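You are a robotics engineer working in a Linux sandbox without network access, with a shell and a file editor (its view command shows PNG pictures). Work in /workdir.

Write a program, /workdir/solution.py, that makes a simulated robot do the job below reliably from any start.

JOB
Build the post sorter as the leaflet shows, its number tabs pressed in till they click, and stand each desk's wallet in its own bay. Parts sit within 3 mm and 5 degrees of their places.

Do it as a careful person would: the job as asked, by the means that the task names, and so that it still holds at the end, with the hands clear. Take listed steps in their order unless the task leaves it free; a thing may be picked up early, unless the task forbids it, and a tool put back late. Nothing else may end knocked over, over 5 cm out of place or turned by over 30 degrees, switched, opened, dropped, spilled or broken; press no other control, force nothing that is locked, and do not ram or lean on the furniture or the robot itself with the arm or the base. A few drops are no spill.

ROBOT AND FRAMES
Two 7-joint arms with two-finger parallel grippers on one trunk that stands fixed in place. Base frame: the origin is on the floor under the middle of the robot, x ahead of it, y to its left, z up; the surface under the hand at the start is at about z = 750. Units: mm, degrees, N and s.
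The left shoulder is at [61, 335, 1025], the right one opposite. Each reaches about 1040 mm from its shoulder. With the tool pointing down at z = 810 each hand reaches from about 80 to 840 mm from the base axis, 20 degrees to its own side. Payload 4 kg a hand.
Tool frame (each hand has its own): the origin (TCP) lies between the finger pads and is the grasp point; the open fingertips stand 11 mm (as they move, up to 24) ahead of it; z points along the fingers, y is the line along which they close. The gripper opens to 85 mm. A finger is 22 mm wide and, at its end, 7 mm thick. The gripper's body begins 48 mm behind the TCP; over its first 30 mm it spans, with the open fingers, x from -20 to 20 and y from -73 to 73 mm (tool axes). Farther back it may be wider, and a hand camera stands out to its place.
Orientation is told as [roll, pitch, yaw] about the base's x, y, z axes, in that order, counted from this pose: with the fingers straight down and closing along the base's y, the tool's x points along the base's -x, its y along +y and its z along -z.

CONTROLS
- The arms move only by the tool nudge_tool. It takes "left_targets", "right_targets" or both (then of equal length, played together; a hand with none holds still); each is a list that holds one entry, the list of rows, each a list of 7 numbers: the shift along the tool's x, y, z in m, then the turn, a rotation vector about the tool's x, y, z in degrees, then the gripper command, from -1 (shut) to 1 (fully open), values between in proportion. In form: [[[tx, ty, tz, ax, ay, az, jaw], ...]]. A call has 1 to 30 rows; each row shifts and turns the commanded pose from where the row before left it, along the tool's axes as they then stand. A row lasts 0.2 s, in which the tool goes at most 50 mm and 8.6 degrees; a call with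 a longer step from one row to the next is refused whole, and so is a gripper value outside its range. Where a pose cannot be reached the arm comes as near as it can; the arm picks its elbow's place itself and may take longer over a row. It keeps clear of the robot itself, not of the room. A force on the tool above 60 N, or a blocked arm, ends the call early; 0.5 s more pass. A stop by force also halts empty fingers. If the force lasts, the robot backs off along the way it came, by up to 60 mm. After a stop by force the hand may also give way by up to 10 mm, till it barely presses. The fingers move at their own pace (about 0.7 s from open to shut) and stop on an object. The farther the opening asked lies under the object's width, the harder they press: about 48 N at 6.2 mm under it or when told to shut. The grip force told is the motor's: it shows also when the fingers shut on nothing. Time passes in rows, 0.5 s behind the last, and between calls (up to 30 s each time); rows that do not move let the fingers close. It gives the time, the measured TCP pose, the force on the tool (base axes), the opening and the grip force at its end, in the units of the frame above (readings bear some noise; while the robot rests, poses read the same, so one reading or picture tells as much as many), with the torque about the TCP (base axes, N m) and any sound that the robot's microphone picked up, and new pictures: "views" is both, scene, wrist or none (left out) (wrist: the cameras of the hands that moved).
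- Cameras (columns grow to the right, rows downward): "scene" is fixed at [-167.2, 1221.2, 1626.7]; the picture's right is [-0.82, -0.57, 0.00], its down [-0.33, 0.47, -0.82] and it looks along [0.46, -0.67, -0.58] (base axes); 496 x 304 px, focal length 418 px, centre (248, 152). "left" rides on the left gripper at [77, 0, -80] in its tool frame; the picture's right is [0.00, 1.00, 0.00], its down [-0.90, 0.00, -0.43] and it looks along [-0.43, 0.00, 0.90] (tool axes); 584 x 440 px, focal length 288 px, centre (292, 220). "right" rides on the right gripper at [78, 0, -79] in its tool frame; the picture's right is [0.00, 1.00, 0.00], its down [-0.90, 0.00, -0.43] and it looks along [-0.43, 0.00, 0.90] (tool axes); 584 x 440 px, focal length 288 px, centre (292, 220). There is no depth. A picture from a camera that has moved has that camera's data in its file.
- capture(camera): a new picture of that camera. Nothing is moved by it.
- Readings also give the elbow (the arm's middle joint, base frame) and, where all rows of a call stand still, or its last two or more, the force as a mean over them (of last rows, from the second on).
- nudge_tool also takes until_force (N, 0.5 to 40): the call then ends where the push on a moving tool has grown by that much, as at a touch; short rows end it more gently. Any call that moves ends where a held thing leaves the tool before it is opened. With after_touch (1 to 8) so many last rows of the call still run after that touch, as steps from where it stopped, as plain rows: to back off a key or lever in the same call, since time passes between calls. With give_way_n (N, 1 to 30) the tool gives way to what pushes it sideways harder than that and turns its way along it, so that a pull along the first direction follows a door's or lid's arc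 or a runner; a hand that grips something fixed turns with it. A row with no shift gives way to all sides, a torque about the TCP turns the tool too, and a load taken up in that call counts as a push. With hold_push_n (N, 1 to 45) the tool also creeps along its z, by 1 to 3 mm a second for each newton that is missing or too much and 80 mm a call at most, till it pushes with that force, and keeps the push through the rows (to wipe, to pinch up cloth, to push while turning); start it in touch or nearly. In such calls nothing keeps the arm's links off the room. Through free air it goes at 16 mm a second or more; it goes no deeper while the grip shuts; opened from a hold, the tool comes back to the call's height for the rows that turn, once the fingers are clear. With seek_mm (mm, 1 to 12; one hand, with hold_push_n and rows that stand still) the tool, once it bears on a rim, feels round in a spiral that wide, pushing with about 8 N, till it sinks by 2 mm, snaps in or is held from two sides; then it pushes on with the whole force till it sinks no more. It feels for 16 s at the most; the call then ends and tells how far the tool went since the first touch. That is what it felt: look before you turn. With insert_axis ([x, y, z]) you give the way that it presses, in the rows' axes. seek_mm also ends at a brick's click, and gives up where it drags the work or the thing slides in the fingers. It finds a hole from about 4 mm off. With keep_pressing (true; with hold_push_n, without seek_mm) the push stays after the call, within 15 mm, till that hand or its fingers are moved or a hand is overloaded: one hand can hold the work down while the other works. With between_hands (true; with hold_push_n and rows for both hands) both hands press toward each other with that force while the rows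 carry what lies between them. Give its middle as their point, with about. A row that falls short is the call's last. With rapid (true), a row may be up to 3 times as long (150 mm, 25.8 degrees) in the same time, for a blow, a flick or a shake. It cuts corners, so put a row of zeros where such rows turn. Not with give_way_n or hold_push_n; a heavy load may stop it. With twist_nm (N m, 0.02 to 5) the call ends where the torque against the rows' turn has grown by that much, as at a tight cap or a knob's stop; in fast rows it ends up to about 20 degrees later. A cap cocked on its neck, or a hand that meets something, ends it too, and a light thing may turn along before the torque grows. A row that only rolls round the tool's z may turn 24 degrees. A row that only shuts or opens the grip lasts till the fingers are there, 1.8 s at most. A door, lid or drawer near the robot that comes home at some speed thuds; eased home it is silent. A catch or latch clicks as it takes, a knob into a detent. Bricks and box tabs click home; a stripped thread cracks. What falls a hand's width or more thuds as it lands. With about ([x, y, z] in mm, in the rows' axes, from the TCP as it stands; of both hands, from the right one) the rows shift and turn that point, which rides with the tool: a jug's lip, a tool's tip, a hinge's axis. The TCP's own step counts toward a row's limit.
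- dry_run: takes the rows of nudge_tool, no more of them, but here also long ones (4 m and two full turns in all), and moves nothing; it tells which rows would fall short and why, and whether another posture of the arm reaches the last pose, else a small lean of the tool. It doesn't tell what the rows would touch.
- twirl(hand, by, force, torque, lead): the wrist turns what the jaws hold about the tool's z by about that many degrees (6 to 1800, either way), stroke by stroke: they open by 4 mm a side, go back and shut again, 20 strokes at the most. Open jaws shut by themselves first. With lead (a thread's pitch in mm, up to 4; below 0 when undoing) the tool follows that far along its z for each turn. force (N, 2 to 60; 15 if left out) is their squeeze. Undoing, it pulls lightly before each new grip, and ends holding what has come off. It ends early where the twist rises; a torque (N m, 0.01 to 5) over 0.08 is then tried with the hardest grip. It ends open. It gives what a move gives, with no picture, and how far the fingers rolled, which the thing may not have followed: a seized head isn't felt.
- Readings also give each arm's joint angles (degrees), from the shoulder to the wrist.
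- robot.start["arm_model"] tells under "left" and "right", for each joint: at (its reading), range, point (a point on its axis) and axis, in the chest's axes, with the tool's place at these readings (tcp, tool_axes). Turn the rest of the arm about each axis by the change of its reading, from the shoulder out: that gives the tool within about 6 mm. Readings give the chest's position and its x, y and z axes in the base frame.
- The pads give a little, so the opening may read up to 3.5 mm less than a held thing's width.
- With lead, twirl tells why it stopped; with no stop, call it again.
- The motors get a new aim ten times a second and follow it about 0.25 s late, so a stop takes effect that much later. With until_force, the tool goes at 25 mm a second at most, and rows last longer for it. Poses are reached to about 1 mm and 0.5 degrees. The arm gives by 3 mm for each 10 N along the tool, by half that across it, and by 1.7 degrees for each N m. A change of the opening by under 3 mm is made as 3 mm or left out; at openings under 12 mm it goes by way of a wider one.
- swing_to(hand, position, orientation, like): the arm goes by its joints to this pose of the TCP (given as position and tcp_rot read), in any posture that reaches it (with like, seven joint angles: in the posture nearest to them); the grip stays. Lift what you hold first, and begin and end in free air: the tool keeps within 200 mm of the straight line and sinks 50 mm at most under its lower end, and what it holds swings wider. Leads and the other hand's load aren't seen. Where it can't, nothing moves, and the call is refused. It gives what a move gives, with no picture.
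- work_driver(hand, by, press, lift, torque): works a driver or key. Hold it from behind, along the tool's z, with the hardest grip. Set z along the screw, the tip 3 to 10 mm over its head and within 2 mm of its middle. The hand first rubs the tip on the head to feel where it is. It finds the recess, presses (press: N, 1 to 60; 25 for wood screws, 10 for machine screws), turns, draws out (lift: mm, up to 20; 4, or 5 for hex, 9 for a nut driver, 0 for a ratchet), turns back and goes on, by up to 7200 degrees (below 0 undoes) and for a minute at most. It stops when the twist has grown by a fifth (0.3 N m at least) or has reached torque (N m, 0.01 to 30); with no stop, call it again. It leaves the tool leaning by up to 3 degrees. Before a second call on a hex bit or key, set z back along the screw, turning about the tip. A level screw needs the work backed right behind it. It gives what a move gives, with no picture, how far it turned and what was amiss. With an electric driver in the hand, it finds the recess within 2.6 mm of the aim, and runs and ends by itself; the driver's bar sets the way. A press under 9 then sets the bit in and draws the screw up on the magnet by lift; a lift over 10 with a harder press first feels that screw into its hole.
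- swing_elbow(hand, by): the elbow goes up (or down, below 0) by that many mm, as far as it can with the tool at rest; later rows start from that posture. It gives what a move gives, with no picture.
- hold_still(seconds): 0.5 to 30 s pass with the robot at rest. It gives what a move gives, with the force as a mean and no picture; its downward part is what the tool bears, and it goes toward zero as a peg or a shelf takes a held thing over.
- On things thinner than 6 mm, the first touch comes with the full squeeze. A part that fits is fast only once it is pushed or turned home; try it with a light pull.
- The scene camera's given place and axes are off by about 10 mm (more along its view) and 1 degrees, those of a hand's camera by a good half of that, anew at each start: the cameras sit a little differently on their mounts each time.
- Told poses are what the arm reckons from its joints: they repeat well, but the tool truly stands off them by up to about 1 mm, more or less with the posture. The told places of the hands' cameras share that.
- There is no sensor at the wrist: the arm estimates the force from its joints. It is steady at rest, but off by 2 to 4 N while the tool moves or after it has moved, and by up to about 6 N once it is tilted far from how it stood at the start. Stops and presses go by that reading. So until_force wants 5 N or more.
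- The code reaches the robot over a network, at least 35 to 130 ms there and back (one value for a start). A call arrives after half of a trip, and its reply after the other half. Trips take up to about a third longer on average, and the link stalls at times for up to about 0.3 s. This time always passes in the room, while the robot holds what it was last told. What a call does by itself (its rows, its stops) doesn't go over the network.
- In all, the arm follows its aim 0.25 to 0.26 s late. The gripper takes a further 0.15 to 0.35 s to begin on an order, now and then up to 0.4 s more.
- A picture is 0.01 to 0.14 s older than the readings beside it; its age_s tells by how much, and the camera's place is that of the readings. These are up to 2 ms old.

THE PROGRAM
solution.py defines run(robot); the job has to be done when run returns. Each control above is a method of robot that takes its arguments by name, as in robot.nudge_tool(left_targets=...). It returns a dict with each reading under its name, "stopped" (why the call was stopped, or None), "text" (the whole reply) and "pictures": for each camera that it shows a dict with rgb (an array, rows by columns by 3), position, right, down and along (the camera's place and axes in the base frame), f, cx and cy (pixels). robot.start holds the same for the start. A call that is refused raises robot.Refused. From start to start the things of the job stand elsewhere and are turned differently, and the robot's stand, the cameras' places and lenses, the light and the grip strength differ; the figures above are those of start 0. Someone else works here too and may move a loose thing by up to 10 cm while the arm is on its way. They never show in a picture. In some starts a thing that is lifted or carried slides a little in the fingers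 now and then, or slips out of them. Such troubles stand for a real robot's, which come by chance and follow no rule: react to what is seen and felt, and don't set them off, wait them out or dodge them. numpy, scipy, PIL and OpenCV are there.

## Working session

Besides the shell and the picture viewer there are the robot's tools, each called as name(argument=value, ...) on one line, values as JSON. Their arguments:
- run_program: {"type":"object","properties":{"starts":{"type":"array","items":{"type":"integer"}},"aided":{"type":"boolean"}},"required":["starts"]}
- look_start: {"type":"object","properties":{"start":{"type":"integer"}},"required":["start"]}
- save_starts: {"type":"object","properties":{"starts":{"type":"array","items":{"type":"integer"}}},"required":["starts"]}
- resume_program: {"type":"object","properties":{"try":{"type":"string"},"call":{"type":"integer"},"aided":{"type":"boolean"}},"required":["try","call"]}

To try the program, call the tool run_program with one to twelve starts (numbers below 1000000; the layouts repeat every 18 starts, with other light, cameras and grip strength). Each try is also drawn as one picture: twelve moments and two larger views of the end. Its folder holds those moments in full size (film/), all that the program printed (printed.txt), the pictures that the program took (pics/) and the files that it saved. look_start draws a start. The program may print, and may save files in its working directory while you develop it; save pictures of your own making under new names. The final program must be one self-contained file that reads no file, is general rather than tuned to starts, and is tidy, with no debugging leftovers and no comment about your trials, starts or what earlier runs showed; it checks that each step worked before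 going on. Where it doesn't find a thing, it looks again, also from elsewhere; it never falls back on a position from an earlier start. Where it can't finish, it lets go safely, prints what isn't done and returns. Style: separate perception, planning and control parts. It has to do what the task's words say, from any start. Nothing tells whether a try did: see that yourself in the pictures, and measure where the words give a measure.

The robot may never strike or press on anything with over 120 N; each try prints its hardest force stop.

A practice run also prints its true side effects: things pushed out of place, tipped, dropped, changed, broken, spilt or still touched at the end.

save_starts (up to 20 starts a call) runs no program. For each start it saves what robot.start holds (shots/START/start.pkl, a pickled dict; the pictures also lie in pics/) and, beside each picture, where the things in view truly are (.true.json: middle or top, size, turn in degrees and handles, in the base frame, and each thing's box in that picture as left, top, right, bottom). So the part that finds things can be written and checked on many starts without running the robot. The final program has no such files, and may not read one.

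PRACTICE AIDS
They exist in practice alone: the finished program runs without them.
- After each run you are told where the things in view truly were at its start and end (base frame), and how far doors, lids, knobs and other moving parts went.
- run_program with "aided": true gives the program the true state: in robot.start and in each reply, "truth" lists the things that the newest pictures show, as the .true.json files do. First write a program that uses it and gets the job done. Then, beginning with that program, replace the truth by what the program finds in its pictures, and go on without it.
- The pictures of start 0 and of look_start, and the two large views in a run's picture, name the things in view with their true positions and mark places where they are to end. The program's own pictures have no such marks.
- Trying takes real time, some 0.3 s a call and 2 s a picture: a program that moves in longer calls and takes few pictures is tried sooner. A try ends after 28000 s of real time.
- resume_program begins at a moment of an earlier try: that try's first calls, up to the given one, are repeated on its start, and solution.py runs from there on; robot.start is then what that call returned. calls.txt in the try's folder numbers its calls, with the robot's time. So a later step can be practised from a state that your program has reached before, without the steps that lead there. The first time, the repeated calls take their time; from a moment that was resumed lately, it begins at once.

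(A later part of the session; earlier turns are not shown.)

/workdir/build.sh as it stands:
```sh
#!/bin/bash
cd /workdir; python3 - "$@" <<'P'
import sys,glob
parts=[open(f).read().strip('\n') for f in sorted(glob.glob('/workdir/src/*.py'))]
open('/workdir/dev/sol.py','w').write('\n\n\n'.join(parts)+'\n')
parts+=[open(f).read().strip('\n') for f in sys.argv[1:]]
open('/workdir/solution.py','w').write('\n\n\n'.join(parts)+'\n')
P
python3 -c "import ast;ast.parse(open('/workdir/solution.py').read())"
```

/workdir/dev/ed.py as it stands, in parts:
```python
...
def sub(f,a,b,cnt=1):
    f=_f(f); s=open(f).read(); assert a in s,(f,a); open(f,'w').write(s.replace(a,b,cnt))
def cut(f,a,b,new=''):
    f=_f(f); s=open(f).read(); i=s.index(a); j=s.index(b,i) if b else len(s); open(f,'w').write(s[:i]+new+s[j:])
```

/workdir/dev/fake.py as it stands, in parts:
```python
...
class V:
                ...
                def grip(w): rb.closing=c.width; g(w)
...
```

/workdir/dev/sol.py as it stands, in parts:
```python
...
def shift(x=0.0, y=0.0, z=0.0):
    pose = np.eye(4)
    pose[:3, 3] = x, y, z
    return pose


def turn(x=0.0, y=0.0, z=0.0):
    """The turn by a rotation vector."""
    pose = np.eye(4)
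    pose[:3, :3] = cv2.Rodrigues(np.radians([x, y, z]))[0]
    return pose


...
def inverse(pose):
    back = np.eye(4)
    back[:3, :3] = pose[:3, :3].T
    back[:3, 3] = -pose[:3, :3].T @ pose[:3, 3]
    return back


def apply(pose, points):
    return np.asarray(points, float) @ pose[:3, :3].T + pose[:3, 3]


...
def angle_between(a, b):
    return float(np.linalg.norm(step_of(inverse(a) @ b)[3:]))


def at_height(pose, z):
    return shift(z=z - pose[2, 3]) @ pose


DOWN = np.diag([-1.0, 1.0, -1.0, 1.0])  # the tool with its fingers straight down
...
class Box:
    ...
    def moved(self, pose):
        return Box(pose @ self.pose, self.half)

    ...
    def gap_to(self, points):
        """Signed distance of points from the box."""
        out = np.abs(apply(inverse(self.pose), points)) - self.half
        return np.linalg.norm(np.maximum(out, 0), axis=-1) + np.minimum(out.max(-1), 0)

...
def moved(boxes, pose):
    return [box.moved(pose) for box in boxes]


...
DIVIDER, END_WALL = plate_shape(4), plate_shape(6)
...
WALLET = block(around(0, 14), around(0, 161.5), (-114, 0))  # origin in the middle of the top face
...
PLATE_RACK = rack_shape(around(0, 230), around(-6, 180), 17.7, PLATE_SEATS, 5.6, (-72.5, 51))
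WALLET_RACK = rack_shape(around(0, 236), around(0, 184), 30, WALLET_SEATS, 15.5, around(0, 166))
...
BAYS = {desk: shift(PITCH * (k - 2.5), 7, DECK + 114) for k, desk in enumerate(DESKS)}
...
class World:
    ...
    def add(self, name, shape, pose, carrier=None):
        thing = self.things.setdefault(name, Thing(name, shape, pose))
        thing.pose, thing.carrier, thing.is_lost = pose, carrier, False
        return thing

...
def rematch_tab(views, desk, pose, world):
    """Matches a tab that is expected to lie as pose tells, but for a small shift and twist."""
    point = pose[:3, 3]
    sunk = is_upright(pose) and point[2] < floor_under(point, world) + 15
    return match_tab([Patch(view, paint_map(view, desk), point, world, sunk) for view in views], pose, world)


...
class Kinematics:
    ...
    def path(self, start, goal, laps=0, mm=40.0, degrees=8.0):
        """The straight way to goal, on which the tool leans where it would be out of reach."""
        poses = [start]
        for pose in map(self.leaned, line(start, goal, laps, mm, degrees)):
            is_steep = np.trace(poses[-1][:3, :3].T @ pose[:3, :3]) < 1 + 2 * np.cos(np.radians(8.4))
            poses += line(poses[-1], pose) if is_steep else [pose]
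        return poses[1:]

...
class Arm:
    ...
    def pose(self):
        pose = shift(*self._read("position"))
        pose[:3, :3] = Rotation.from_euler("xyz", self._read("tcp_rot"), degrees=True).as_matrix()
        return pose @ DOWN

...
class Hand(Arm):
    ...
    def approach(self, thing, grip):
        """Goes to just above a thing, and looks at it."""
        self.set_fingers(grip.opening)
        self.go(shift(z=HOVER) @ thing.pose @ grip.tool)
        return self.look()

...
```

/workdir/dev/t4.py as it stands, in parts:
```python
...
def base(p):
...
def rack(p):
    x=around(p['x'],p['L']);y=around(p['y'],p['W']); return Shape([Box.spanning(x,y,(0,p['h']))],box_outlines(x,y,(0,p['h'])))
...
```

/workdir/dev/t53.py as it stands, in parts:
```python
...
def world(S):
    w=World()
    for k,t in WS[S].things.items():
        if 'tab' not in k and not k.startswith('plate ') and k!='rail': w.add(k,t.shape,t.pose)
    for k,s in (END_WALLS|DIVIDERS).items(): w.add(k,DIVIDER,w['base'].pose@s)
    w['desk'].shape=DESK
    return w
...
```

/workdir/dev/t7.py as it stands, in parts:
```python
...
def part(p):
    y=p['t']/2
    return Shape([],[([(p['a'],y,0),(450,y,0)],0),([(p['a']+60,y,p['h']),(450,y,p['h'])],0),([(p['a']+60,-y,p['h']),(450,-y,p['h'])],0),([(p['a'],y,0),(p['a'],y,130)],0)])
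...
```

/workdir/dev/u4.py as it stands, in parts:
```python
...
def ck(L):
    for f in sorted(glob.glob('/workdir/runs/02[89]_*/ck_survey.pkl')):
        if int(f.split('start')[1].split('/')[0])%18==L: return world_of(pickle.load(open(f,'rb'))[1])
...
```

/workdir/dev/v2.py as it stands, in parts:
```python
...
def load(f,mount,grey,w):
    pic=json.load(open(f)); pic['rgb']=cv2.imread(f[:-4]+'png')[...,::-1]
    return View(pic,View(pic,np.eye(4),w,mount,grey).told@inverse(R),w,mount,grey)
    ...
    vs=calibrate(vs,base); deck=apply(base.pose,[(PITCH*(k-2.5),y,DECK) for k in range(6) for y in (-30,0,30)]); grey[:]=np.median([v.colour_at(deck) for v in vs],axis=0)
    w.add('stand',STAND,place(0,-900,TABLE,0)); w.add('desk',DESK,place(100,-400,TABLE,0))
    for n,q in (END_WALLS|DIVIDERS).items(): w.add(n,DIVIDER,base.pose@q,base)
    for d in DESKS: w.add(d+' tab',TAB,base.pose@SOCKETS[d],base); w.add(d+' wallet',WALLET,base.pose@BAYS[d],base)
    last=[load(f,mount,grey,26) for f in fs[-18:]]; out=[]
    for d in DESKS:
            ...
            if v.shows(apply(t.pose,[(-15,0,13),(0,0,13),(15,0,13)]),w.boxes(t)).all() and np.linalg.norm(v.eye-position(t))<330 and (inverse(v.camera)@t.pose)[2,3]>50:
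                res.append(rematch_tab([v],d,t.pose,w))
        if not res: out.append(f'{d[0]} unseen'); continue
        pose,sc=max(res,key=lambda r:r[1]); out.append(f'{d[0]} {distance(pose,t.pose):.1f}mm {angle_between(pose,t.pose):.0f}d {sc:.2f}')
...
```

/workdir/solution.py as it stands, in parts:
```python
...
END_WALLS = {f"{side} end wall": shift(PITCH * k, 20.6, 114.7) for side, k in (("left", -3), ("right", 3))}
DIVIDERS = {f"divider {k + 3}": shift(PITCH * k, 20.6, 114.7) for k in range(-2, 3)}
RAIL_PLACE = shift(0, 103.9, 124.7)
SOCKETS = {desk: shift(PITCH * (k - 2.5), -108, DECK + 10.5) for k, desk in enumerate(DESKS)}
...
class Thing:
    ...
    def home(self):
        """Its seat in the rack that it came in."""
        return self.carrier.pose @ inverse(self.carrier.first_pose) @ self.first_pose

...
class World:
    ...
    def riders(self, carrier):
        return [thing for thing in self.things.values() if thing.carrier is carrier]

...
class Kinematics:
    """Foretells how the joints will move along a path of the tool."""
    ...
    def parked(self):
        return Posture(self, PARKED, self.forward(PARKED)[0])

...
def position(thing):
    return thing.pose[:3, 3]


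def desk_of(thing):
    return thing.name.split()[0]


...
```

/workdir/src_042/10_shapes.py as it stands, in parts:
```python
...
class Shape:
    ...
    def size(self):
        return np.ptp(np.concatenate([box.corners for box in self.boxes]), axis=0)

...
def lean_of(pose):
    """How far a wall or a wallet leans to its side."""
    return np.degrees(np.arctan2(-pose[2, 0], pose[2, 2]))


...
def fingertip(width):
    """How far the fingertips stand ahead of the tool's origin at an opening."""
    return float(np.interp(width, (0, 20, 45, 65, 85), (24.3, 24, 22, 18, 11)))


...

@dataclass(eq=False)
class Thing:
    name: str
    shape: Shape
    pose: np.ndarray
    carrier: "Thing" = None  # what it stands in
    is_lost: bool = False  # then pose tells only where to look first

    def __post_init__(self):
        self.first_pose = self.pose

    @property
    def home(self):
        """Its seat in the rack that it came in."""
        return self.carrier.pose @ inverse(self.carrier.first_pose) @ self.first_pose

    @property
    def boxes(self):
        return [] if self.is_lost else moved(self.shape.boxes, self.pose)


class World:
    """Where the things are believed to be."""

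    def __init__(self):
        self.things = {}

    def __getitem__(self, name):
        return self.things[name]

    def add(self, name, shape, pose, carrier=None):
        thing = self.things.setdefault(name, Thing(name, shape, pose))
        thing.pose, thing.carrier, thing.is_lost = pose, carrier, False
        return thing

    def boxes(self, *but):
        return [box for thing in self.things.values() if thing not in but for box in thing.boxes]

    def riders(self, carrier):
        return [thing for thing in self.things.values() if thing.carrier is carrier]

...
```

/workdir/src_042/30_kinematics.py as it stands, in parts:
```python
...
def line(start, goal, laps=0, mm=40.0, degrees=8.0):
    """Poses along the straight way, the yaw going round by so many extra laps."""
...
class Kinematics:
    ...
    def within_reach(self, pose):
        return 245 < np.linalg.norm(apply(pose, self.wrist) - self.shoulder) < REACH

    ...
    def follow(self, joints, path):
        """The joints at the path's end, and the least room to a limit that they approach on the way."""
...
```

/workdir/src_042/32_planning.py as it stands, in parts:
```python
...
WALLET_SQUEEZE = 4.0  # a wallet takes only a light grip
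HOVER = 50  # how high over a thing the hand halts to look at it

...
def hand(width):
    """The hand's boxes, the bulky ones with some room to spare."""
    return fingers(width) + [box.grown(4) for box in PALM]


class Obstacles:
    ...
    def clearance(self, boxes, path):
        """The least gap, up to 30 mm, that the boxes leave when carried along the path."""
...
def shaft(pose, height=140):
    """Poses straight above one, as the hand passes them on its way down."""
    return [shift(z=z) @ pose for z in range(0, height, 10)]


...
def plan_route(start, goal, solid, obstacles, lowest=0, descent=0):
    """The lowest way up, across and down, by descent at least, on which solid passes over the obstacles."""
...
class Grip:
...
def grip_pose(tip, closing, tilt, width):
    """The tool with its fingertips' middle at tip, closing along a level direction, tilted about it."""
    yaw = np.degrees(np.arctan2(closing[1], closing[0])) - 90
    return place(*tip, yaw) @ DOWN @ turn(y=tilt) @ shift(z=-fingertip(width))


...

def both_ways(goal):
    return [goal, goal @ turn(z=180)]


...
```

```bash
cd /workdir && python3 - <<'E'
s=open('dev/v2.py').read()
s=s.replace("; w.add(d+' wallet',WALLET,base.pose@BAYS[d],base)","")
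s=s.replace("last=[load(f,mount,grey,26) for f in fs[-18:]]","last=[load(f,mount,grey,10) for f in fs[:35:-1]]")
s=s.replace("res.append(rematch_tab([v],d,t.pose,w))","res.append(rematch_tab([v],d,t.pose,w))\n                if res[-1][1]>.84: break")
open('dev/v2.py','w').write(s)
E
timeout 570 python3 dev/v2.py 042 "95:481,229,-95 94:629,325,2 97:465,349,9 99:562,339,-171 103:460,236,-8.7 104:596,281,78.6 105:473,252,-94.6" 2>&1 | head -20
```

```text
95 r 0.3mm 1d 0.88 | o 1.8mm 0d 0.89 | y 0.3mm 0d 0.95 | g 0.3mm 0d 0.88 | b 0.5mm 0d 0.86 | p 0.8mm 1d 0.86
94 r 1.0mm 1d 0.87 | o unseen | y unseen | g unseen | b unseen | p unseen
97 r 0.6mm 0d 0.92 | o 0.1mm 0d 0.95 | y 1.1mm 1d 0.86 | g 0.5mm 1d 0.92 | b unseen | p unseen
99 r unseen | o unseen | y unseen | g 0.9mm 1d 0.90 | b 0.4mm 1d 0.89 | p 0.1mm 1d 0.85
103 r 0.4mm 0d 0.92 | o 0.7mm 0d 0.91 | y 0.3mm 0d 0.95 | g 0.1mm 0d 0.91 | b 1.6mm 0d 0.87 | p 1.9mm 0d 0.94
104 r unseen | o unseen | y unseen | g unseen | b unseen | p unseen
105 r 0.6mm 1d 0.89 | o 0.8mm 1d 0.86 | y 1.0mm 1d 0.85 | g 0.9mm 1d 0.88 | b 2.9mm 4d 0.69 | p 1.4mm 0d 0.85
```

```bash
cd /workdir && sed -i 's/place(100,-400,TABLE,0)/place(100,-3000,TABLE,0)/' dev/v2.py && timeout 570 python3 dev/v2.py 042 "94:629,325,2 97:465,349,9 99:562,339,-171 104:596,281,78.6 105:473,252,-94.6" 2>&1 | head -20
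```

```text
94 r 1.0mm 1d 0.86 | o 2.0mm 0d 0.88 | y 0.4mm 0d 0.89 | g 1.2mm 0d 0.90 | b 1.4mm 1d 0.86 | p 1.7mm 1d 0.89
97 r 0.6mm 0d 0.92 | o 0.1mm 0d 0.95 | y 1.1mm 1d 0.86 | g 0.5mm 1d 0.92 | b 0.4mm 0d 0.87 | p 0.4mm 0d 0.86
99 r 1.0mm 0d 0.88 | o 1.2mm 0d 0.90 | y 1.1mm 0d 0.93 | g 0.9mm 1d 0.89 | b 0.4mm 1d 0.89 | p 0.1mm 1d 0.85
104 r 0.7mm 0d 0.94 | o 0.5mm 1d 0.89 | y 0.8mm 0d 0.93 | g 0.5mm 2d 0.89 | b 0.8mm 1d 0.85 | p 0.9mm 1d 0.90
105 r 0.6mm 1d 0.89 | o 0.8mm 1d 0.86 | y 1.0mm 1d 0.85 | g 0.9mm 1d 0.88 | b 2.9mm 4d 0.69 | p 1.4mm 0d 0.85
```

```bash
cd /workdir
grep -n "def fingers" -B8 -A14 src/10_shapes.py; grep -n "RACK\b\|RACK =\|SEATS" src/10_shapes.py; grep -n "def lean_of" -A16 src/10_shapes.py; grep -n "def home" -A6 src/10_shapes.py; grep -n "def plate_shape" -A14 src/10_shapes.py; python3 -c "
import sys; sys.path.insert(0,'dev')
from sol import *
print(PLATE_RACK.size,WALLET_RACK.size,DIVIDER.size,WALLET.size)"; cat dev/u4.py
```

```text
195-    return abs(tab_pose[2, 1]) > 0.995
196-
197-
198-def fingertip(width):
199-    """How far the fingertips stand ahead of the tool's origin at an opening."""
200-    return float(np.interp(width, (0, 20, 45, 65, 85), (24.3, 24, 22, 18, 11)))
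201-
202-
203:def fingers(width):
204-    """The fingers and their links as boxes in the tool's frame, for an opening."""
205-    half, tip = width / 2, fingertip(width)
206-    knuckle = np.interp(width, (0, 45, 85), (63, 69, 75))
207-    boxes = []
208-    for side in (-1, 1):
209-        for x, y, z in ((11, (half, half + 6.5), (tip - 7, tip)),
210-                        (11, (half, half + 13), (tip - 38, tip - 7)),
211-                        (13.5, (half, min(half + 34, knuckle)), (tip - 58, tip - 38)),
212-                        (13.5, (half, min(half + 50, knuckle)), (tip - 72, tip - 58)),
213-                        (13.5, (half, knuckle), (-90, tip - 72)),
214-                        (20, (half / 2, half + 24), (-90, tip - 50))):
215-            boxes.append(Box.spanning((-x, x), (side * y[0], side * y[1]), z))
216-    return boxes
217-
153:PLATE_SEATS = [shift(33 * k, 0, 113) for k in range(-3, 4)]  # in their rack
154:WALLET_SEATS = [shift(38 * k, 0, 118) for k in np.arange(6) - 2.5]
155:PLATE_RACK = rack_shape(around(0, 230), around(-6, 180), 17.7, PLATE_SEATS, 5.6, (-72.5, 51))
156:WALLET_RACK = rack_shape(around(0, 236), around(0, 184), 30, WALLET_SEATS, 15.5, around(0, 166))
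172:def lean_of(pose):
173-    """How far a wall or a wallet leans to its side."""
174-    return np.degrees(np.arctan2(-pose[2, 0], pose[2, 2]))
175-
176-
177-def leaning(shape, pose, lean):
178-    """The pose of a wall or a wallet, turned about its foot to its side."""
179-    return pose @ shift(z=-shape.size[2]) @ turn(y=lean) @ shift(z=shape.size[2])
180-
181-
182-def tab_corners(pose):
183-    return np.concatenate([box.corners for box in moved(TAB.boxes, pose)])
184-
185-
186-def resting(tab_pose, floor):
187-    return shift(z=floor - tab_corners(tab_pose)[:, 2].min()) @ tab_pose
188-
237:    def home(self):
238-        """Its seat in the rack that it came in."""
239-        return self.carrier.pose @ inverse(self.carrier.first_pose) @ self.first_pose
240-
241-    @property
242-    def boxes(self):
243-        return [] if self.is_lost else moved(self.shape.boxes, self.pose)
82:def plate_shape(thickness):
83-    """Origin on the top edge, halfway along the plate; y to the high end."""
84-    x = around(0, thickness)
85-    runs = [((-96.5, -45.6), (-41, 0), (76.5, 0)), ((77, -8), (90, -8)), ((90.4, 0), (96.3, 0))]
86-    outlines = [([(side, y, z) for y, z in run], 0) for side in x for run in runs]
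87-    outlines += [([(x[0], y, z), (x[1], y, z)], 0) for y, z in (*runs[0], *runs[2])]
88-    slope = Box.spanning(x, (-71.8, 0), (-36, 0)).moved(shift(0, -41, 0) @ turn(x=39.4))
89-    boxes = [Box.spanning(x, (-41, 76.3), (-94, 0)), Box.spanning(x, (76.3, 96.5), (-94, -8)),
90-             Box.spanning(x, (-96.5, -41), (-94, -45.6)), Box.spanning(x, (90.4, 96.5), (-8, 0)),
91-             Box.spanning(x, (-71.5, 47.5), (-109, -94)), slope]
92-    return Shape(boxes, outlines)
93-
94-
95-def whole_plate_shape(plate):
96-    """A wall with its lower edges too, which show from the side."""
[230.  180.   17.7] [236. 184.  30.] [  4. 193. 109.] [ 14.  161.5 114. ]
from u1 import *
import collections
def ck(L):
    for f in sorted(glob.glob('/workdir/runs/02[89]_*/ck_survey.pkl')):
        if int(f.split('start')[1].split('/')[0])%18==L: return world_of(pickle.load(open(f,'rb'))[1])
def scenario(L,kind,k,rng):
    w=ck(L); base=w['base']
    rack=w['rack of walls' if kind=='p' else 'rack of wallets']; rs=sorted(w.riders(rack),key=lambda t:(inverse(rack.pose)@t.pose)[0,3])
    while True:
        i=rng.integers(len(rs)); s=rng.choice([-1,1])
        if 0<=i+s*k<len(rs): break
    keep=[rs[i],rs[i+s*k]]; gone=[rs[i+s*j] for j in range(1,k)]; gone+=[r for r in rs if r not in keep and rng.random()<.4]
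    if kind=='w':
        for n,p in (END_WALLS|DIVIDERS|{'rail':RAIL_PLACE}|{f'{d} tab':p for d,p in SOCKETS.items()}).items(): w[n].pose=base.pose@p; w[n].carrier=base
    for g in gone: g.pose=base.pose@((END_WALLS|DIVIDERS)[g.name] if kind=='p' else BAYS[desk_of(g)]); g.carrier=base
    part=rs[i]; H=part.shape.size[2]; lean=s*{'p':(20.3,41,63),'w':(19.5,38,60)}[kind][k-1]; up={'p':(9,12.5,14),'w':(20,25,28)}[kind][k-1]
    part.pose=part.home@shift(z=up-H)@turn(y=lean)@shift(z=H)
    keep[1].pose=leaning(keep[1].shape,keep[1].home,s*(4.7 if kind=='p' else 3))
    return w,part
if __name__=='__main__':
  rng=np.random.default_rng(int(sys.argv[1])); tot=collections.Counter()
  for L in range(18):
    st=pickle.load(open(f'/workdir/shots/{L}/start.pkl','rb')); K=[Kinematics(st,s) for s in ('left','right')]; out=[]; t=time.time()
    for kind in 'pw':
        for k in (1,2,3):
            w,part=scenario(L,kind,k,rng); txt='   ------------   '
            for a,kin in zip('L',K):
                if steps:=plan_tipping(kin.parked(),part,w):
                    g=steps.grip; loc=g.tool@shift(z=24); tot[kind,k,a]+=1
                    txt=f'{a}{loc[1,3]:3.0f},{loc[2,3]:3.0f} t{np.degrees(np.arccos(-g.tool[2,2])):2.0f} r{abs(lean_of(steps.pose)):2.0f} s{g.opening-g.width:2.0f} c{g.cost:2.0f}'; break
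            out.append(txt)
    print(f'{L:2}',' | '.join(out),round(time.time()-t),flush=True)
  print(sorted(tot.items()))
```

```bash
cd /workdir && cat > /tmp/e21.py <<'E'
from ed import *
cut('32','@dataclass\nclass Tipping:','def both_ways(goal):','''@dataclass
class Tipping:
    """A way to take a wall or a wallet that leans on its neighbour or lies on its rack."""
    approach: list  # poses of the tool, each with the opening from there on
    pose: np.ndarray  # of the part, by the time that the fingers have shut
    grip: Grip


def tippings(part):
    """Ways to take a fallen part by its top or by an end."""
    _, length, height = part.shape.size
    lean, foot = lean_of(part.pose), shift(z=-height)
    spots = [((0, y, -depth), tilt, shift(z=35))
             for y in (0, -45, 45) for depth in (10, 15, 20) for tilt in (0, -15, 15, -28, 28)]
    spots += [((0, end * (length / 2 - depth), z - height), -end * tilt, shift(y=35 * end)) for end in (-1, 1)
              for depth in (2, 8, 15) for z in range(9, 70, 3) for tilt in (20, 28, 40, 55)]
    for slant in (0, lean / 2, lean) if abs(lean) < LYING_LEAN else ():
        if abs(slant) < 45:
            yield from tippings_about(foot, part, slant, spots)
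    for end, slant in itertools.product((-1, 1), (22, 28, 35)) if abs(lean) > LYING_LEAN else ():
        spots = [((0, end * (length / 2 - depth), -z), -end * tilt, shift(y=35 * end))
                 for depth in range(23, 48, 3) for z in (45, 60, 75) for tilt in (60, 75, 90)]
        far_end = shift(y=-end * length / 2) @ turn(x=-90 * end)
        yield from tippings_about(far_end, part, slant * np.sign(lean), spots)


def tippings_about(hinge, part, slant, spots):
    """Those by which the fingers, as they shut, raise the part by slant about the hinge's y axis.

    A spot tells the fingertips' place on the part, the hand's tilt and from where it comes.
    """
    width, squeeze = part.shape.size[0], WALLET_SQUEEZE if part.shape is WALLET else Grip.squeeze
    pose = part.pose @ hinge @ turn(y=-slant) @ inverse(hinge)
    tan, cos = np.tan(np.radians(slant)), np.cos(np.radians(slant))
    pad = [(x, 0, fingertip(width) - z) for x in range(-11, 12, 2) for z in range(0, 37, 2)]
    boxes = moved(part.shape.boxes, inverse(hinge))

    def are_on_part(y, up):
        return np.any([box.gap_to(np.c_[0 * y, y, up]) < 0 for box in boxes], axis=0)

    for (tip, tilt, back), way in itertools.product(spots, (-1, 1)):
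        tool = grip_pose(tip, (way, 0), way * tilt, width)
        _, y, up = apply(inverse(hinge) @ tool, pad).T
        at_first, at_last = are_on_part(y, up / cos + abs(tan) * width / 2), are_on_part(y, up)
        covered, up = min(at_first.mean(), at_last.mean()), up[at_first | at_last]
        for spare in (10, 6, 3) if covered > 0.1 else ():
            aside, extra = tan * (up.min() + up.max()) / 2, abs(tan) * np.ptp(up) + width / cos - width
            inward = [(pose @ shift(share * aside) @ tool, width + spare + share * extra)
                      for share in np.linspace(1, 0, int(abs(aside) / 6) + 1, endpoint=False)]
            cost = 40 * max(0.45 - covered, 0) + abs(tilt) / 10 + abs(slant) / 4 + 10 - spare
            yield Tipping([(pose @ back @ shift(aside) @ tool, inward[0][1]), *inward], pose,
                          Grip(tool, width, width + spare, cost, squeeze))


def swing_up(part, pose):
    """Poses by which a part turns about its foot, from a leaning pose till it stands over its slot."""
    foot = shift(z=-part.shape.size[2]) @ DOWN
    over_slot = at_height(part.home @ foot, (pose @ foot)[2, 3] + 3)
    return [step @ inverse(foot) for step in line(pose @ foot, over_slot, degrees=4)]


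def plan_tipping(start, part, world):
    """The cheapest tipping that the hand has room for; or None."""
    kinematics, obstacles = start.kinematics, Obstacles(world.boxes(part))
    awkward = []  # turns of the tool that the arm's joints do not allow
    for tipping in sorted(tippings(part), key=lambda tipping: tipping.grip.cost):
        ((outside, opening), (inside, _)), grip = tipping.approach[:2], tipping.grip
        if not kinematics.within_reach(outside) or any(angle_between(outside, one) < 1 for one in awkward):
            continue
        path = [pose @ grip.tool for pose in (tipping.pose, *swing_up(part, tipping.pose))]
        passes = [*((width, [tool]) for tool, width in tipping.approach), (grip.width, path),
                  (opening, line(outside, inside, mm=12) + shaft(outside))]
        margin = (grip.opening - grip.width) / 3
        if all(obstacles.clearance(hand(width), poses) > margin for width, poses in passes):
            there = plan_route(start, outside, hand(opening), Obstacles(world.boxes()))
            if min(there.room, kinematics.follow(there.end.joints, path)[1]) > 3:
                return tipping
            awkward.append(outside)
    return None


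''')
sub('32','''HOVER = 50  #''','''LYING_LEAN = 75  # a wall or a wallet that leans more than this lies on its rack
HOVER = 50  #''')
E
cat ed.py | head -20; PYTHONPATH=/workdir:$PYTHONPATH python3 /tmp/e21.py; grep -n "def both_ways" -B4 src/32_planning.py; sed -n '/^def line/,/^class Kin/p' src/30_kinematics.py | head -50; sed -n '/def within_reach/,$p' src/30_kinematics.py | head -60; grep -n "^PALM" -A5 src/10_shapes.py
```

```text
import glob
def _f(f): return '/workdir/'+f if '.' in f else glob.glob(f'/workdir/src/{f}*')[0]
def sub(f,a,b,cnt=1):
    f=_f(f); s=open(f).read(); assert a in s,(f,a); open(f,'w').write(s.replace(a,b,cnt))
def cut(f,a,b,new=''):
    f=_f(f); s=open(f).read(); i=s.index(a); j=s.index(b,i) if b else len(s); open(f,'w').write(s[:i]+new+s[j:])
365-            awkward.append(outside)
366-    return None
367-
368-
369:def both_ways(goal):
def line(start, goal, laps=0, mm=40.0, degrees=8.0):
    """Poses along the straight way, the yaw going round by so many extra laps."""
    yaws = [yaw_of(pose @ DOWN) for pose in (start, goal)]
    leans = [step_of(turn(z=-yaw) @ pose @ DOWN)[3:] for yaw, pose in zip(yaws, (start, goal))]
    swing = wrap(yaws[1] - yaws[0]) + 360 * laps
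    turning = abs(swing) + np.linalg.norm(leans[1] - leans[0])
    count = int(np.ceil(max(distance(start, goal) / mm, turning / degrees, 1e-6)))
    shares = np.arange(1, count + 1) / count
    if count > 3:  # start and end gently
        speeds = np.r_[0.35, 0.7, np.ones(count - 2), 0.7, 0.35]
        shares = np.cumsum(speeds) / speeds.sum()
    return [place(*(start[:3, 3] + s * (goal[:3, 3] - start[:3, 3])), yaws[0] + s * swing)
            @ turn(*(leans[0] + s * (leans[1] - leans[0]))) @ DOWN for s in shares]


def straightened(tool):
    return place(*tool[:3, 3], yaw_of(tool @ DOWN)) @ DOWN


class Kinematics:
    def within_reach(self, pose):
        return 245 < np.linalg.norm(apply(pose, self.wrist) - self.shoulder) < REACH

    def leaned(self, pose):
        """The pose, leaned toward the shoulder as far as the arm's length asks."""
        for _ in range(4):
            tip, wrist = pose[:3, 3], apply(pose, self.wrist)
            span = np.linalg.norm(wrist - self.shoulder)
            if span < REACH + 0.1:
                break
            axis = np.cross(wrist - tip, self.shoulder - wrist) / span
            lean = turn(*np.degrees((span - REACH) * axis / (axis @ axis)))
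            pose = shift(*tip) @ lean @ shift(*-tip) @ pose
        return pose

    def path(self, start, goal, laps=0, mm=40.0, degrees=8.0):
        """The straight way to goal, on which the tool leans where it would be out of reach."""
        poses = [start]
        for pose in map(self.leaned, line(start, goal, laps, mm, degrees)):
            is_steep = np.trace(poses[-1][:3, :3].T @ pose[:3, :3]) < 1 + 2 * np.cos(np.radians(8.4))
            poses += line(poses[-1], pose) if is_steep else [pose]
        return poses[1:]

    def forward(self, joints):
        """The tool's pose and its Jacobian (m and rad per rad)."""
        pose, points, axes = np.eye(4), [], []
        for point, axis, angle in zip(self.points, self.axes, joints - self.rest):
            points.append(apply(pose, point))
            axes.append(pose[:3, :3] @ axis)
            hinge = turn(*(axis * angle))
            hinge[:3, 3] = point - hinge[:3, :3] @ point
            pose = pose @ hinge
        pose = pose @ self.tool
        levers = (pose[:3, 3] - np.array(points)) / 1000
        return pose, np.c_[np.cross(axes, levers), axes].T

    def spare(self, joints):
        """How far each joint is from its limits, in degrees; the last needs only half the room."""
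        return np.minimum(joints - self.limits[:, 0], self.limits[:, 1] - joints) * (1, 1, 1, 1, 1, 1, 2)

    def follow(self, joints, path):
        """The joints at the path's end, and the least room to a limit that they approach on the way."""
        joints, room, at_first = np.array(joints, float), np.inf, self.spare(joints)
        for goal in path:
            for _ in range(8):
                pose, jacobian = self.forward(joints)
                spin = cv2.Rodrigues(goal[:3, :3] @ pose[:3, :3].T)[0].ravel()
                miss = np.r_[(goal[:3, 3] - pose[:3, 3]) / 1000, spin]
                if np.abs(miss).max() < 0.002:
                    break
                damped = jacobian @ jacobian.T + 1e-4 * np.eye(6)
                joints += np.degrees(jacobian.T @ np.linalg.solve(damped, miss))
            else:
                return joints, -np.inf
            spare = self.spare(joints)
            room = np.min(spare, initial=room, where=spare < at_first - 1)
        return joints, room

    def parked(self):
        return Posture(self, PARKED, self.forward(PARKED)[0])
219:PALM = [Box.spanning((-38, 38), (-45, 45), (-140, -85)),
220-        Box.spanning((-57, 98), (-20, 20), (-120, -85)),  # with the camera
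221-        Box.spanning((-46, 80), (-46, 46), (-170, -140)),
222-        Box.spanning((-46, 46), (-46, 46), (-350, -170))]  # the wrist
223-
224-
```

```bash
cd /workdir && cat > /tmp/e22.py <<'E'
from ed import *
sub('32','''    for slant in (0, lean / 2, lean) if abs(lean) < LYING_LEAN else ():''','''    for slant in (0, lean / 2, lean):''')
E
PYTHONPATH=/workdir:$PYTHONPATH python3 /tmp/e22.py; ./build.sh; cp solution_042_plain.py.bak solution.py
cat > dev/u5.py <<'E'
from u4 import *
def flat(L,kind,rng):
    w=ck(L); base=w['base']
    rack=w['rack of walls' if kind=='p' else 'rack of wallets']; rs=sorted(w.riders(rack),key=lambda t:(inverse(rack.pose)@t.pose)[0,3])
    while True:
        i=rng.integers(len(rs)); s=rng.choice([-1,1])
        if 0<=i+s*2<len(rs): break
    gone=[r for j,r in enumerate(rs) if j!=i and (0<(j-i)*s<4 or rng.random()<.6)]
    if kind=='w':
        for n,p in (END_WALLS|DIVIDERS|{'rail':RAIL_PLACE}|{f'{d} tab':p for d,p in SOCKETS.items()}).items(): w[n].pose=base.pose@p; w[n].carrier=base
    for g in gone: g.pose=base.pose@((END_WALLS|DIVIDERS)[g.name] if kind=='p' else BAYS[desk_of(g)]); g.carrier=base
    part=rs[i]; W,_,H=part.shape.size
    part.pose=part.home@shift(-4*s,0,rack.shape.size[2]-4+W/2-H)@turn(y=90*s)@shift(z=H)
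    return w,part
if __name__=='__main__':
  kind=sys.argv[1]; rng=np.random.default_rng(int(sys.argv[2]))
  for L in range(int(sys.argv[3]),18,int(sys.argv[4])):
    st=pickle.load(open(f'/workdir/shots/{L}/start.pkl','rb')); kin=Kinematics(st,'left'); t=time.time()
    w,part=flat(L,kind,rng); end=-np.sign(part.pose[0,1]); part.pose=part.pose@shift(y=33*end)
    why=collections.Counter(); _r=sol.plan_route
    def pr(*a,**k):
        r=_r(*a,**k); why[round(max(r.room,-99))]+=1; return r
    sol.plan_route=pr; tp=plan_tipping(kin.parked(),part,w); sol.plan_route=_r; txt='-----'
    if tp:
        g=tp.grip; loc=g.tool@shift(z=24)
        txt=f'{loc[1,3]:3.0f},{loc[2,3]:3.0f} t{np.degrees(np.arccos(-g.tool[2,2])):2.0f} sl{angle_between(tp.pose,part.pose):.0f} s{g.opening-g.width:2.0f} c{g.cost:2.0f} open {tp.approach[0][1]:.0f}'
    print(kind,L,np.round(position(part)[:2]),round(lean_of(part.pose)),txt,dict(why),round(time.time()-t),flush=True)
E
cd dev; (timeout 500 python3 u5.py p 0 0 2 > /tmp/p.txt 2>&1 &  timeout 500 python3 u5.py w 0 0 2 > /tmp/w.txt 2>&1; wait); cut -c1-170 /tmp/p.txt /tmp/w.txt | head -24
```

```text
p 0 [514. 676.] -90 ----- {} 5
p 2 [368. 669.] 90 ----- {} 7
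p 4 [565. 557.] 90 ----- {} 5
p 6 [427. 675.] -90 ----- {} 6
p 8 [483. 657.] -90 ----- {} 6
p 10 [476. 544.] 90 ----- {} 4
p 12 [531. 556.] 90 ----- {} 7
p 14 [611. 585.] -90 ----- {} 6
p 16 [581. 720.] -90 ----- {} 5
w 0 [ 482. -109.] -90 ----- {} 5
w 2 [493. 111.] 90 ----- {} 5
w 4 [680. 105.] 90 ----- {} 6
w 6 [ 476. -102.] 90 ----- {} 4
w 8 [526. -58.] -90 ----- {} 6
w 10 [508. 170.] -90 ----- {} 6
w 12 [ 582. -190.] 90 -34,-45 t90 sl35 s 3 c28 open 45 {10: 1} 2
w 14 [ 563. -109.] 90 ----- {} 4
w 16 [658. -91.] -90  34,-45 t90 sl35 s 3 c28 open 45 {33: 1} 4
```

```bash
cd /workdir/dev && cat > u6.py <<'E'
from u5 import *
kind=sys.argv[1]; rng=np.random.default_rng(0); by=float(sys.argv[2])
for L in range(0,18,3):
    st=pickle.load(open(f'/workdir/shots/{L}/start.pkl','rb')); kin=Kinematics(st,'left')
    w,part=flat(L,kind,rng); end=-np.sign(part.pose[0,1]); part.pose=part.pose@shift(y=by*end)
    obs=Obstacles(w.boxes(part)); res=[]
    for tp in tippings(part):
        if tp.grip.tool[1,3]*end<0 or abs(tp.grip.tool[2,2])>.55: continue
        g=tp.grip; (o,op),(i,_)=tp.approach[:2]
        path=[p@g.tool for p in (tp.pose,*swing_up(part,tp.pose))]
        c=[obs.clearance(hand(op),[i]),obs.clearance(hand(op),[o]),obs.clearance(hand(g.width),path[::4]+path[-1:])]
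        res.append((min(c)-(g.opening-g.width)/3,c,tp))
    m,c,tp=max(res,key=lambda r:r[0]); g=tp.grip; i,op=tp.approach[1]
    who={n:round(Obstacles(t.boxes).clearance(hand(op),[i]),1) for n,t in w.things.items() if t is not part and t.boxes}
    print(kind,L,len(res),np.round(c,1),sorted(who.items(),key=lambda x:x[1])[:2],np.round((g.tool@shift(z=24))[1:3,3]),f't{np.degrees(np.arccos(-g.tool[2,2])):.0f} sl{angle_between(tp.pose,part.pose):.0f} op{op:.0f}',kin.within_reach(tp.approach[0][0]),flush=True)
E
(timeout 500 python3 u6.py p 33 > /tmp/p.txt 2>&1 &  timeout 500 python3 u6.py w 33 > /tmp/w.txt 2>&1; wait); cut -c1-170 /tmp/p.txt /tmp/w.txt | head -24
```

```text
p 0 1014 [-11.1   1.1  14.1] [('base', -11.1), ('rack of walls', -11.1)] [-53. -45.] t90 sl35 op33 True
p 3 1014 [-11.   -6.2  15.1] [('base', -11.0), ('rack of walls', -11.0)] [-53. -45.] t90 sl35 op36 False
p 6 1014 [-11.6 -10.    1.8] [('base', -11.6), ('rack of walls', -11.6)] [-71. -60.] t90 sl28 op23 True
p 9 1014 [-17.1 -16.9  -8. ] [('base', -17.1), ('rack of walls', -17.1)] [-50. -75.] t90 sl28 op27 False
p 12 1014 [-11.1   8.9  13. ] [('base', -11.1), ('rack of walls', -11.1)] [-56. -60.] t90 sl35 op33 True
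p 15 1014 [-15.1 -15.3  22.5] [('rail', -15.1), ('base', -14.9)] [-50. -45.] t75 sl35 op36 True
w 0 1134 [-9.7 -2.2 30. ] [('stand', -9.7), ('base', 2.7)] [ 43. -45.] t90 sl35 op45 True
w 3 1134 [-9.5 10.4 -6.2] [('stand', -9.5), ('base', 2.7)] [-34. -75.] t90 sl35 op45 True
w 6 1134 [-10.3 -10.   23.8] [('stand', -10.3), ('base', 2.7)] [-43. -45.] t90 sl35 op45 True
w 9 1134 [-9.7  9.8 17.3] [('stand', -9.7), ('base', 2.7)] [-43. -45.] t90 sl35 op45 True
w 12 1134 [ 1.  11.1 -1.7] [('base', 1.0), ('rack of walls', 1.0)] [-55. -75.] t90 sl28 op32 True
w 15 1134 [-9.7  9.8 30. ] [('stand', -9.7), ('base', 2.7)] [-37. -45.] t90 sl35 op45 True
```

```bash
cd /workdir && cp src_042/* src/ 2>/dev/null; ./build.sh && cmp solution.py solution_042_plain.py.bak && cmp solution.py runs/042_start94/solution.py && echo same
```

```text
same
```

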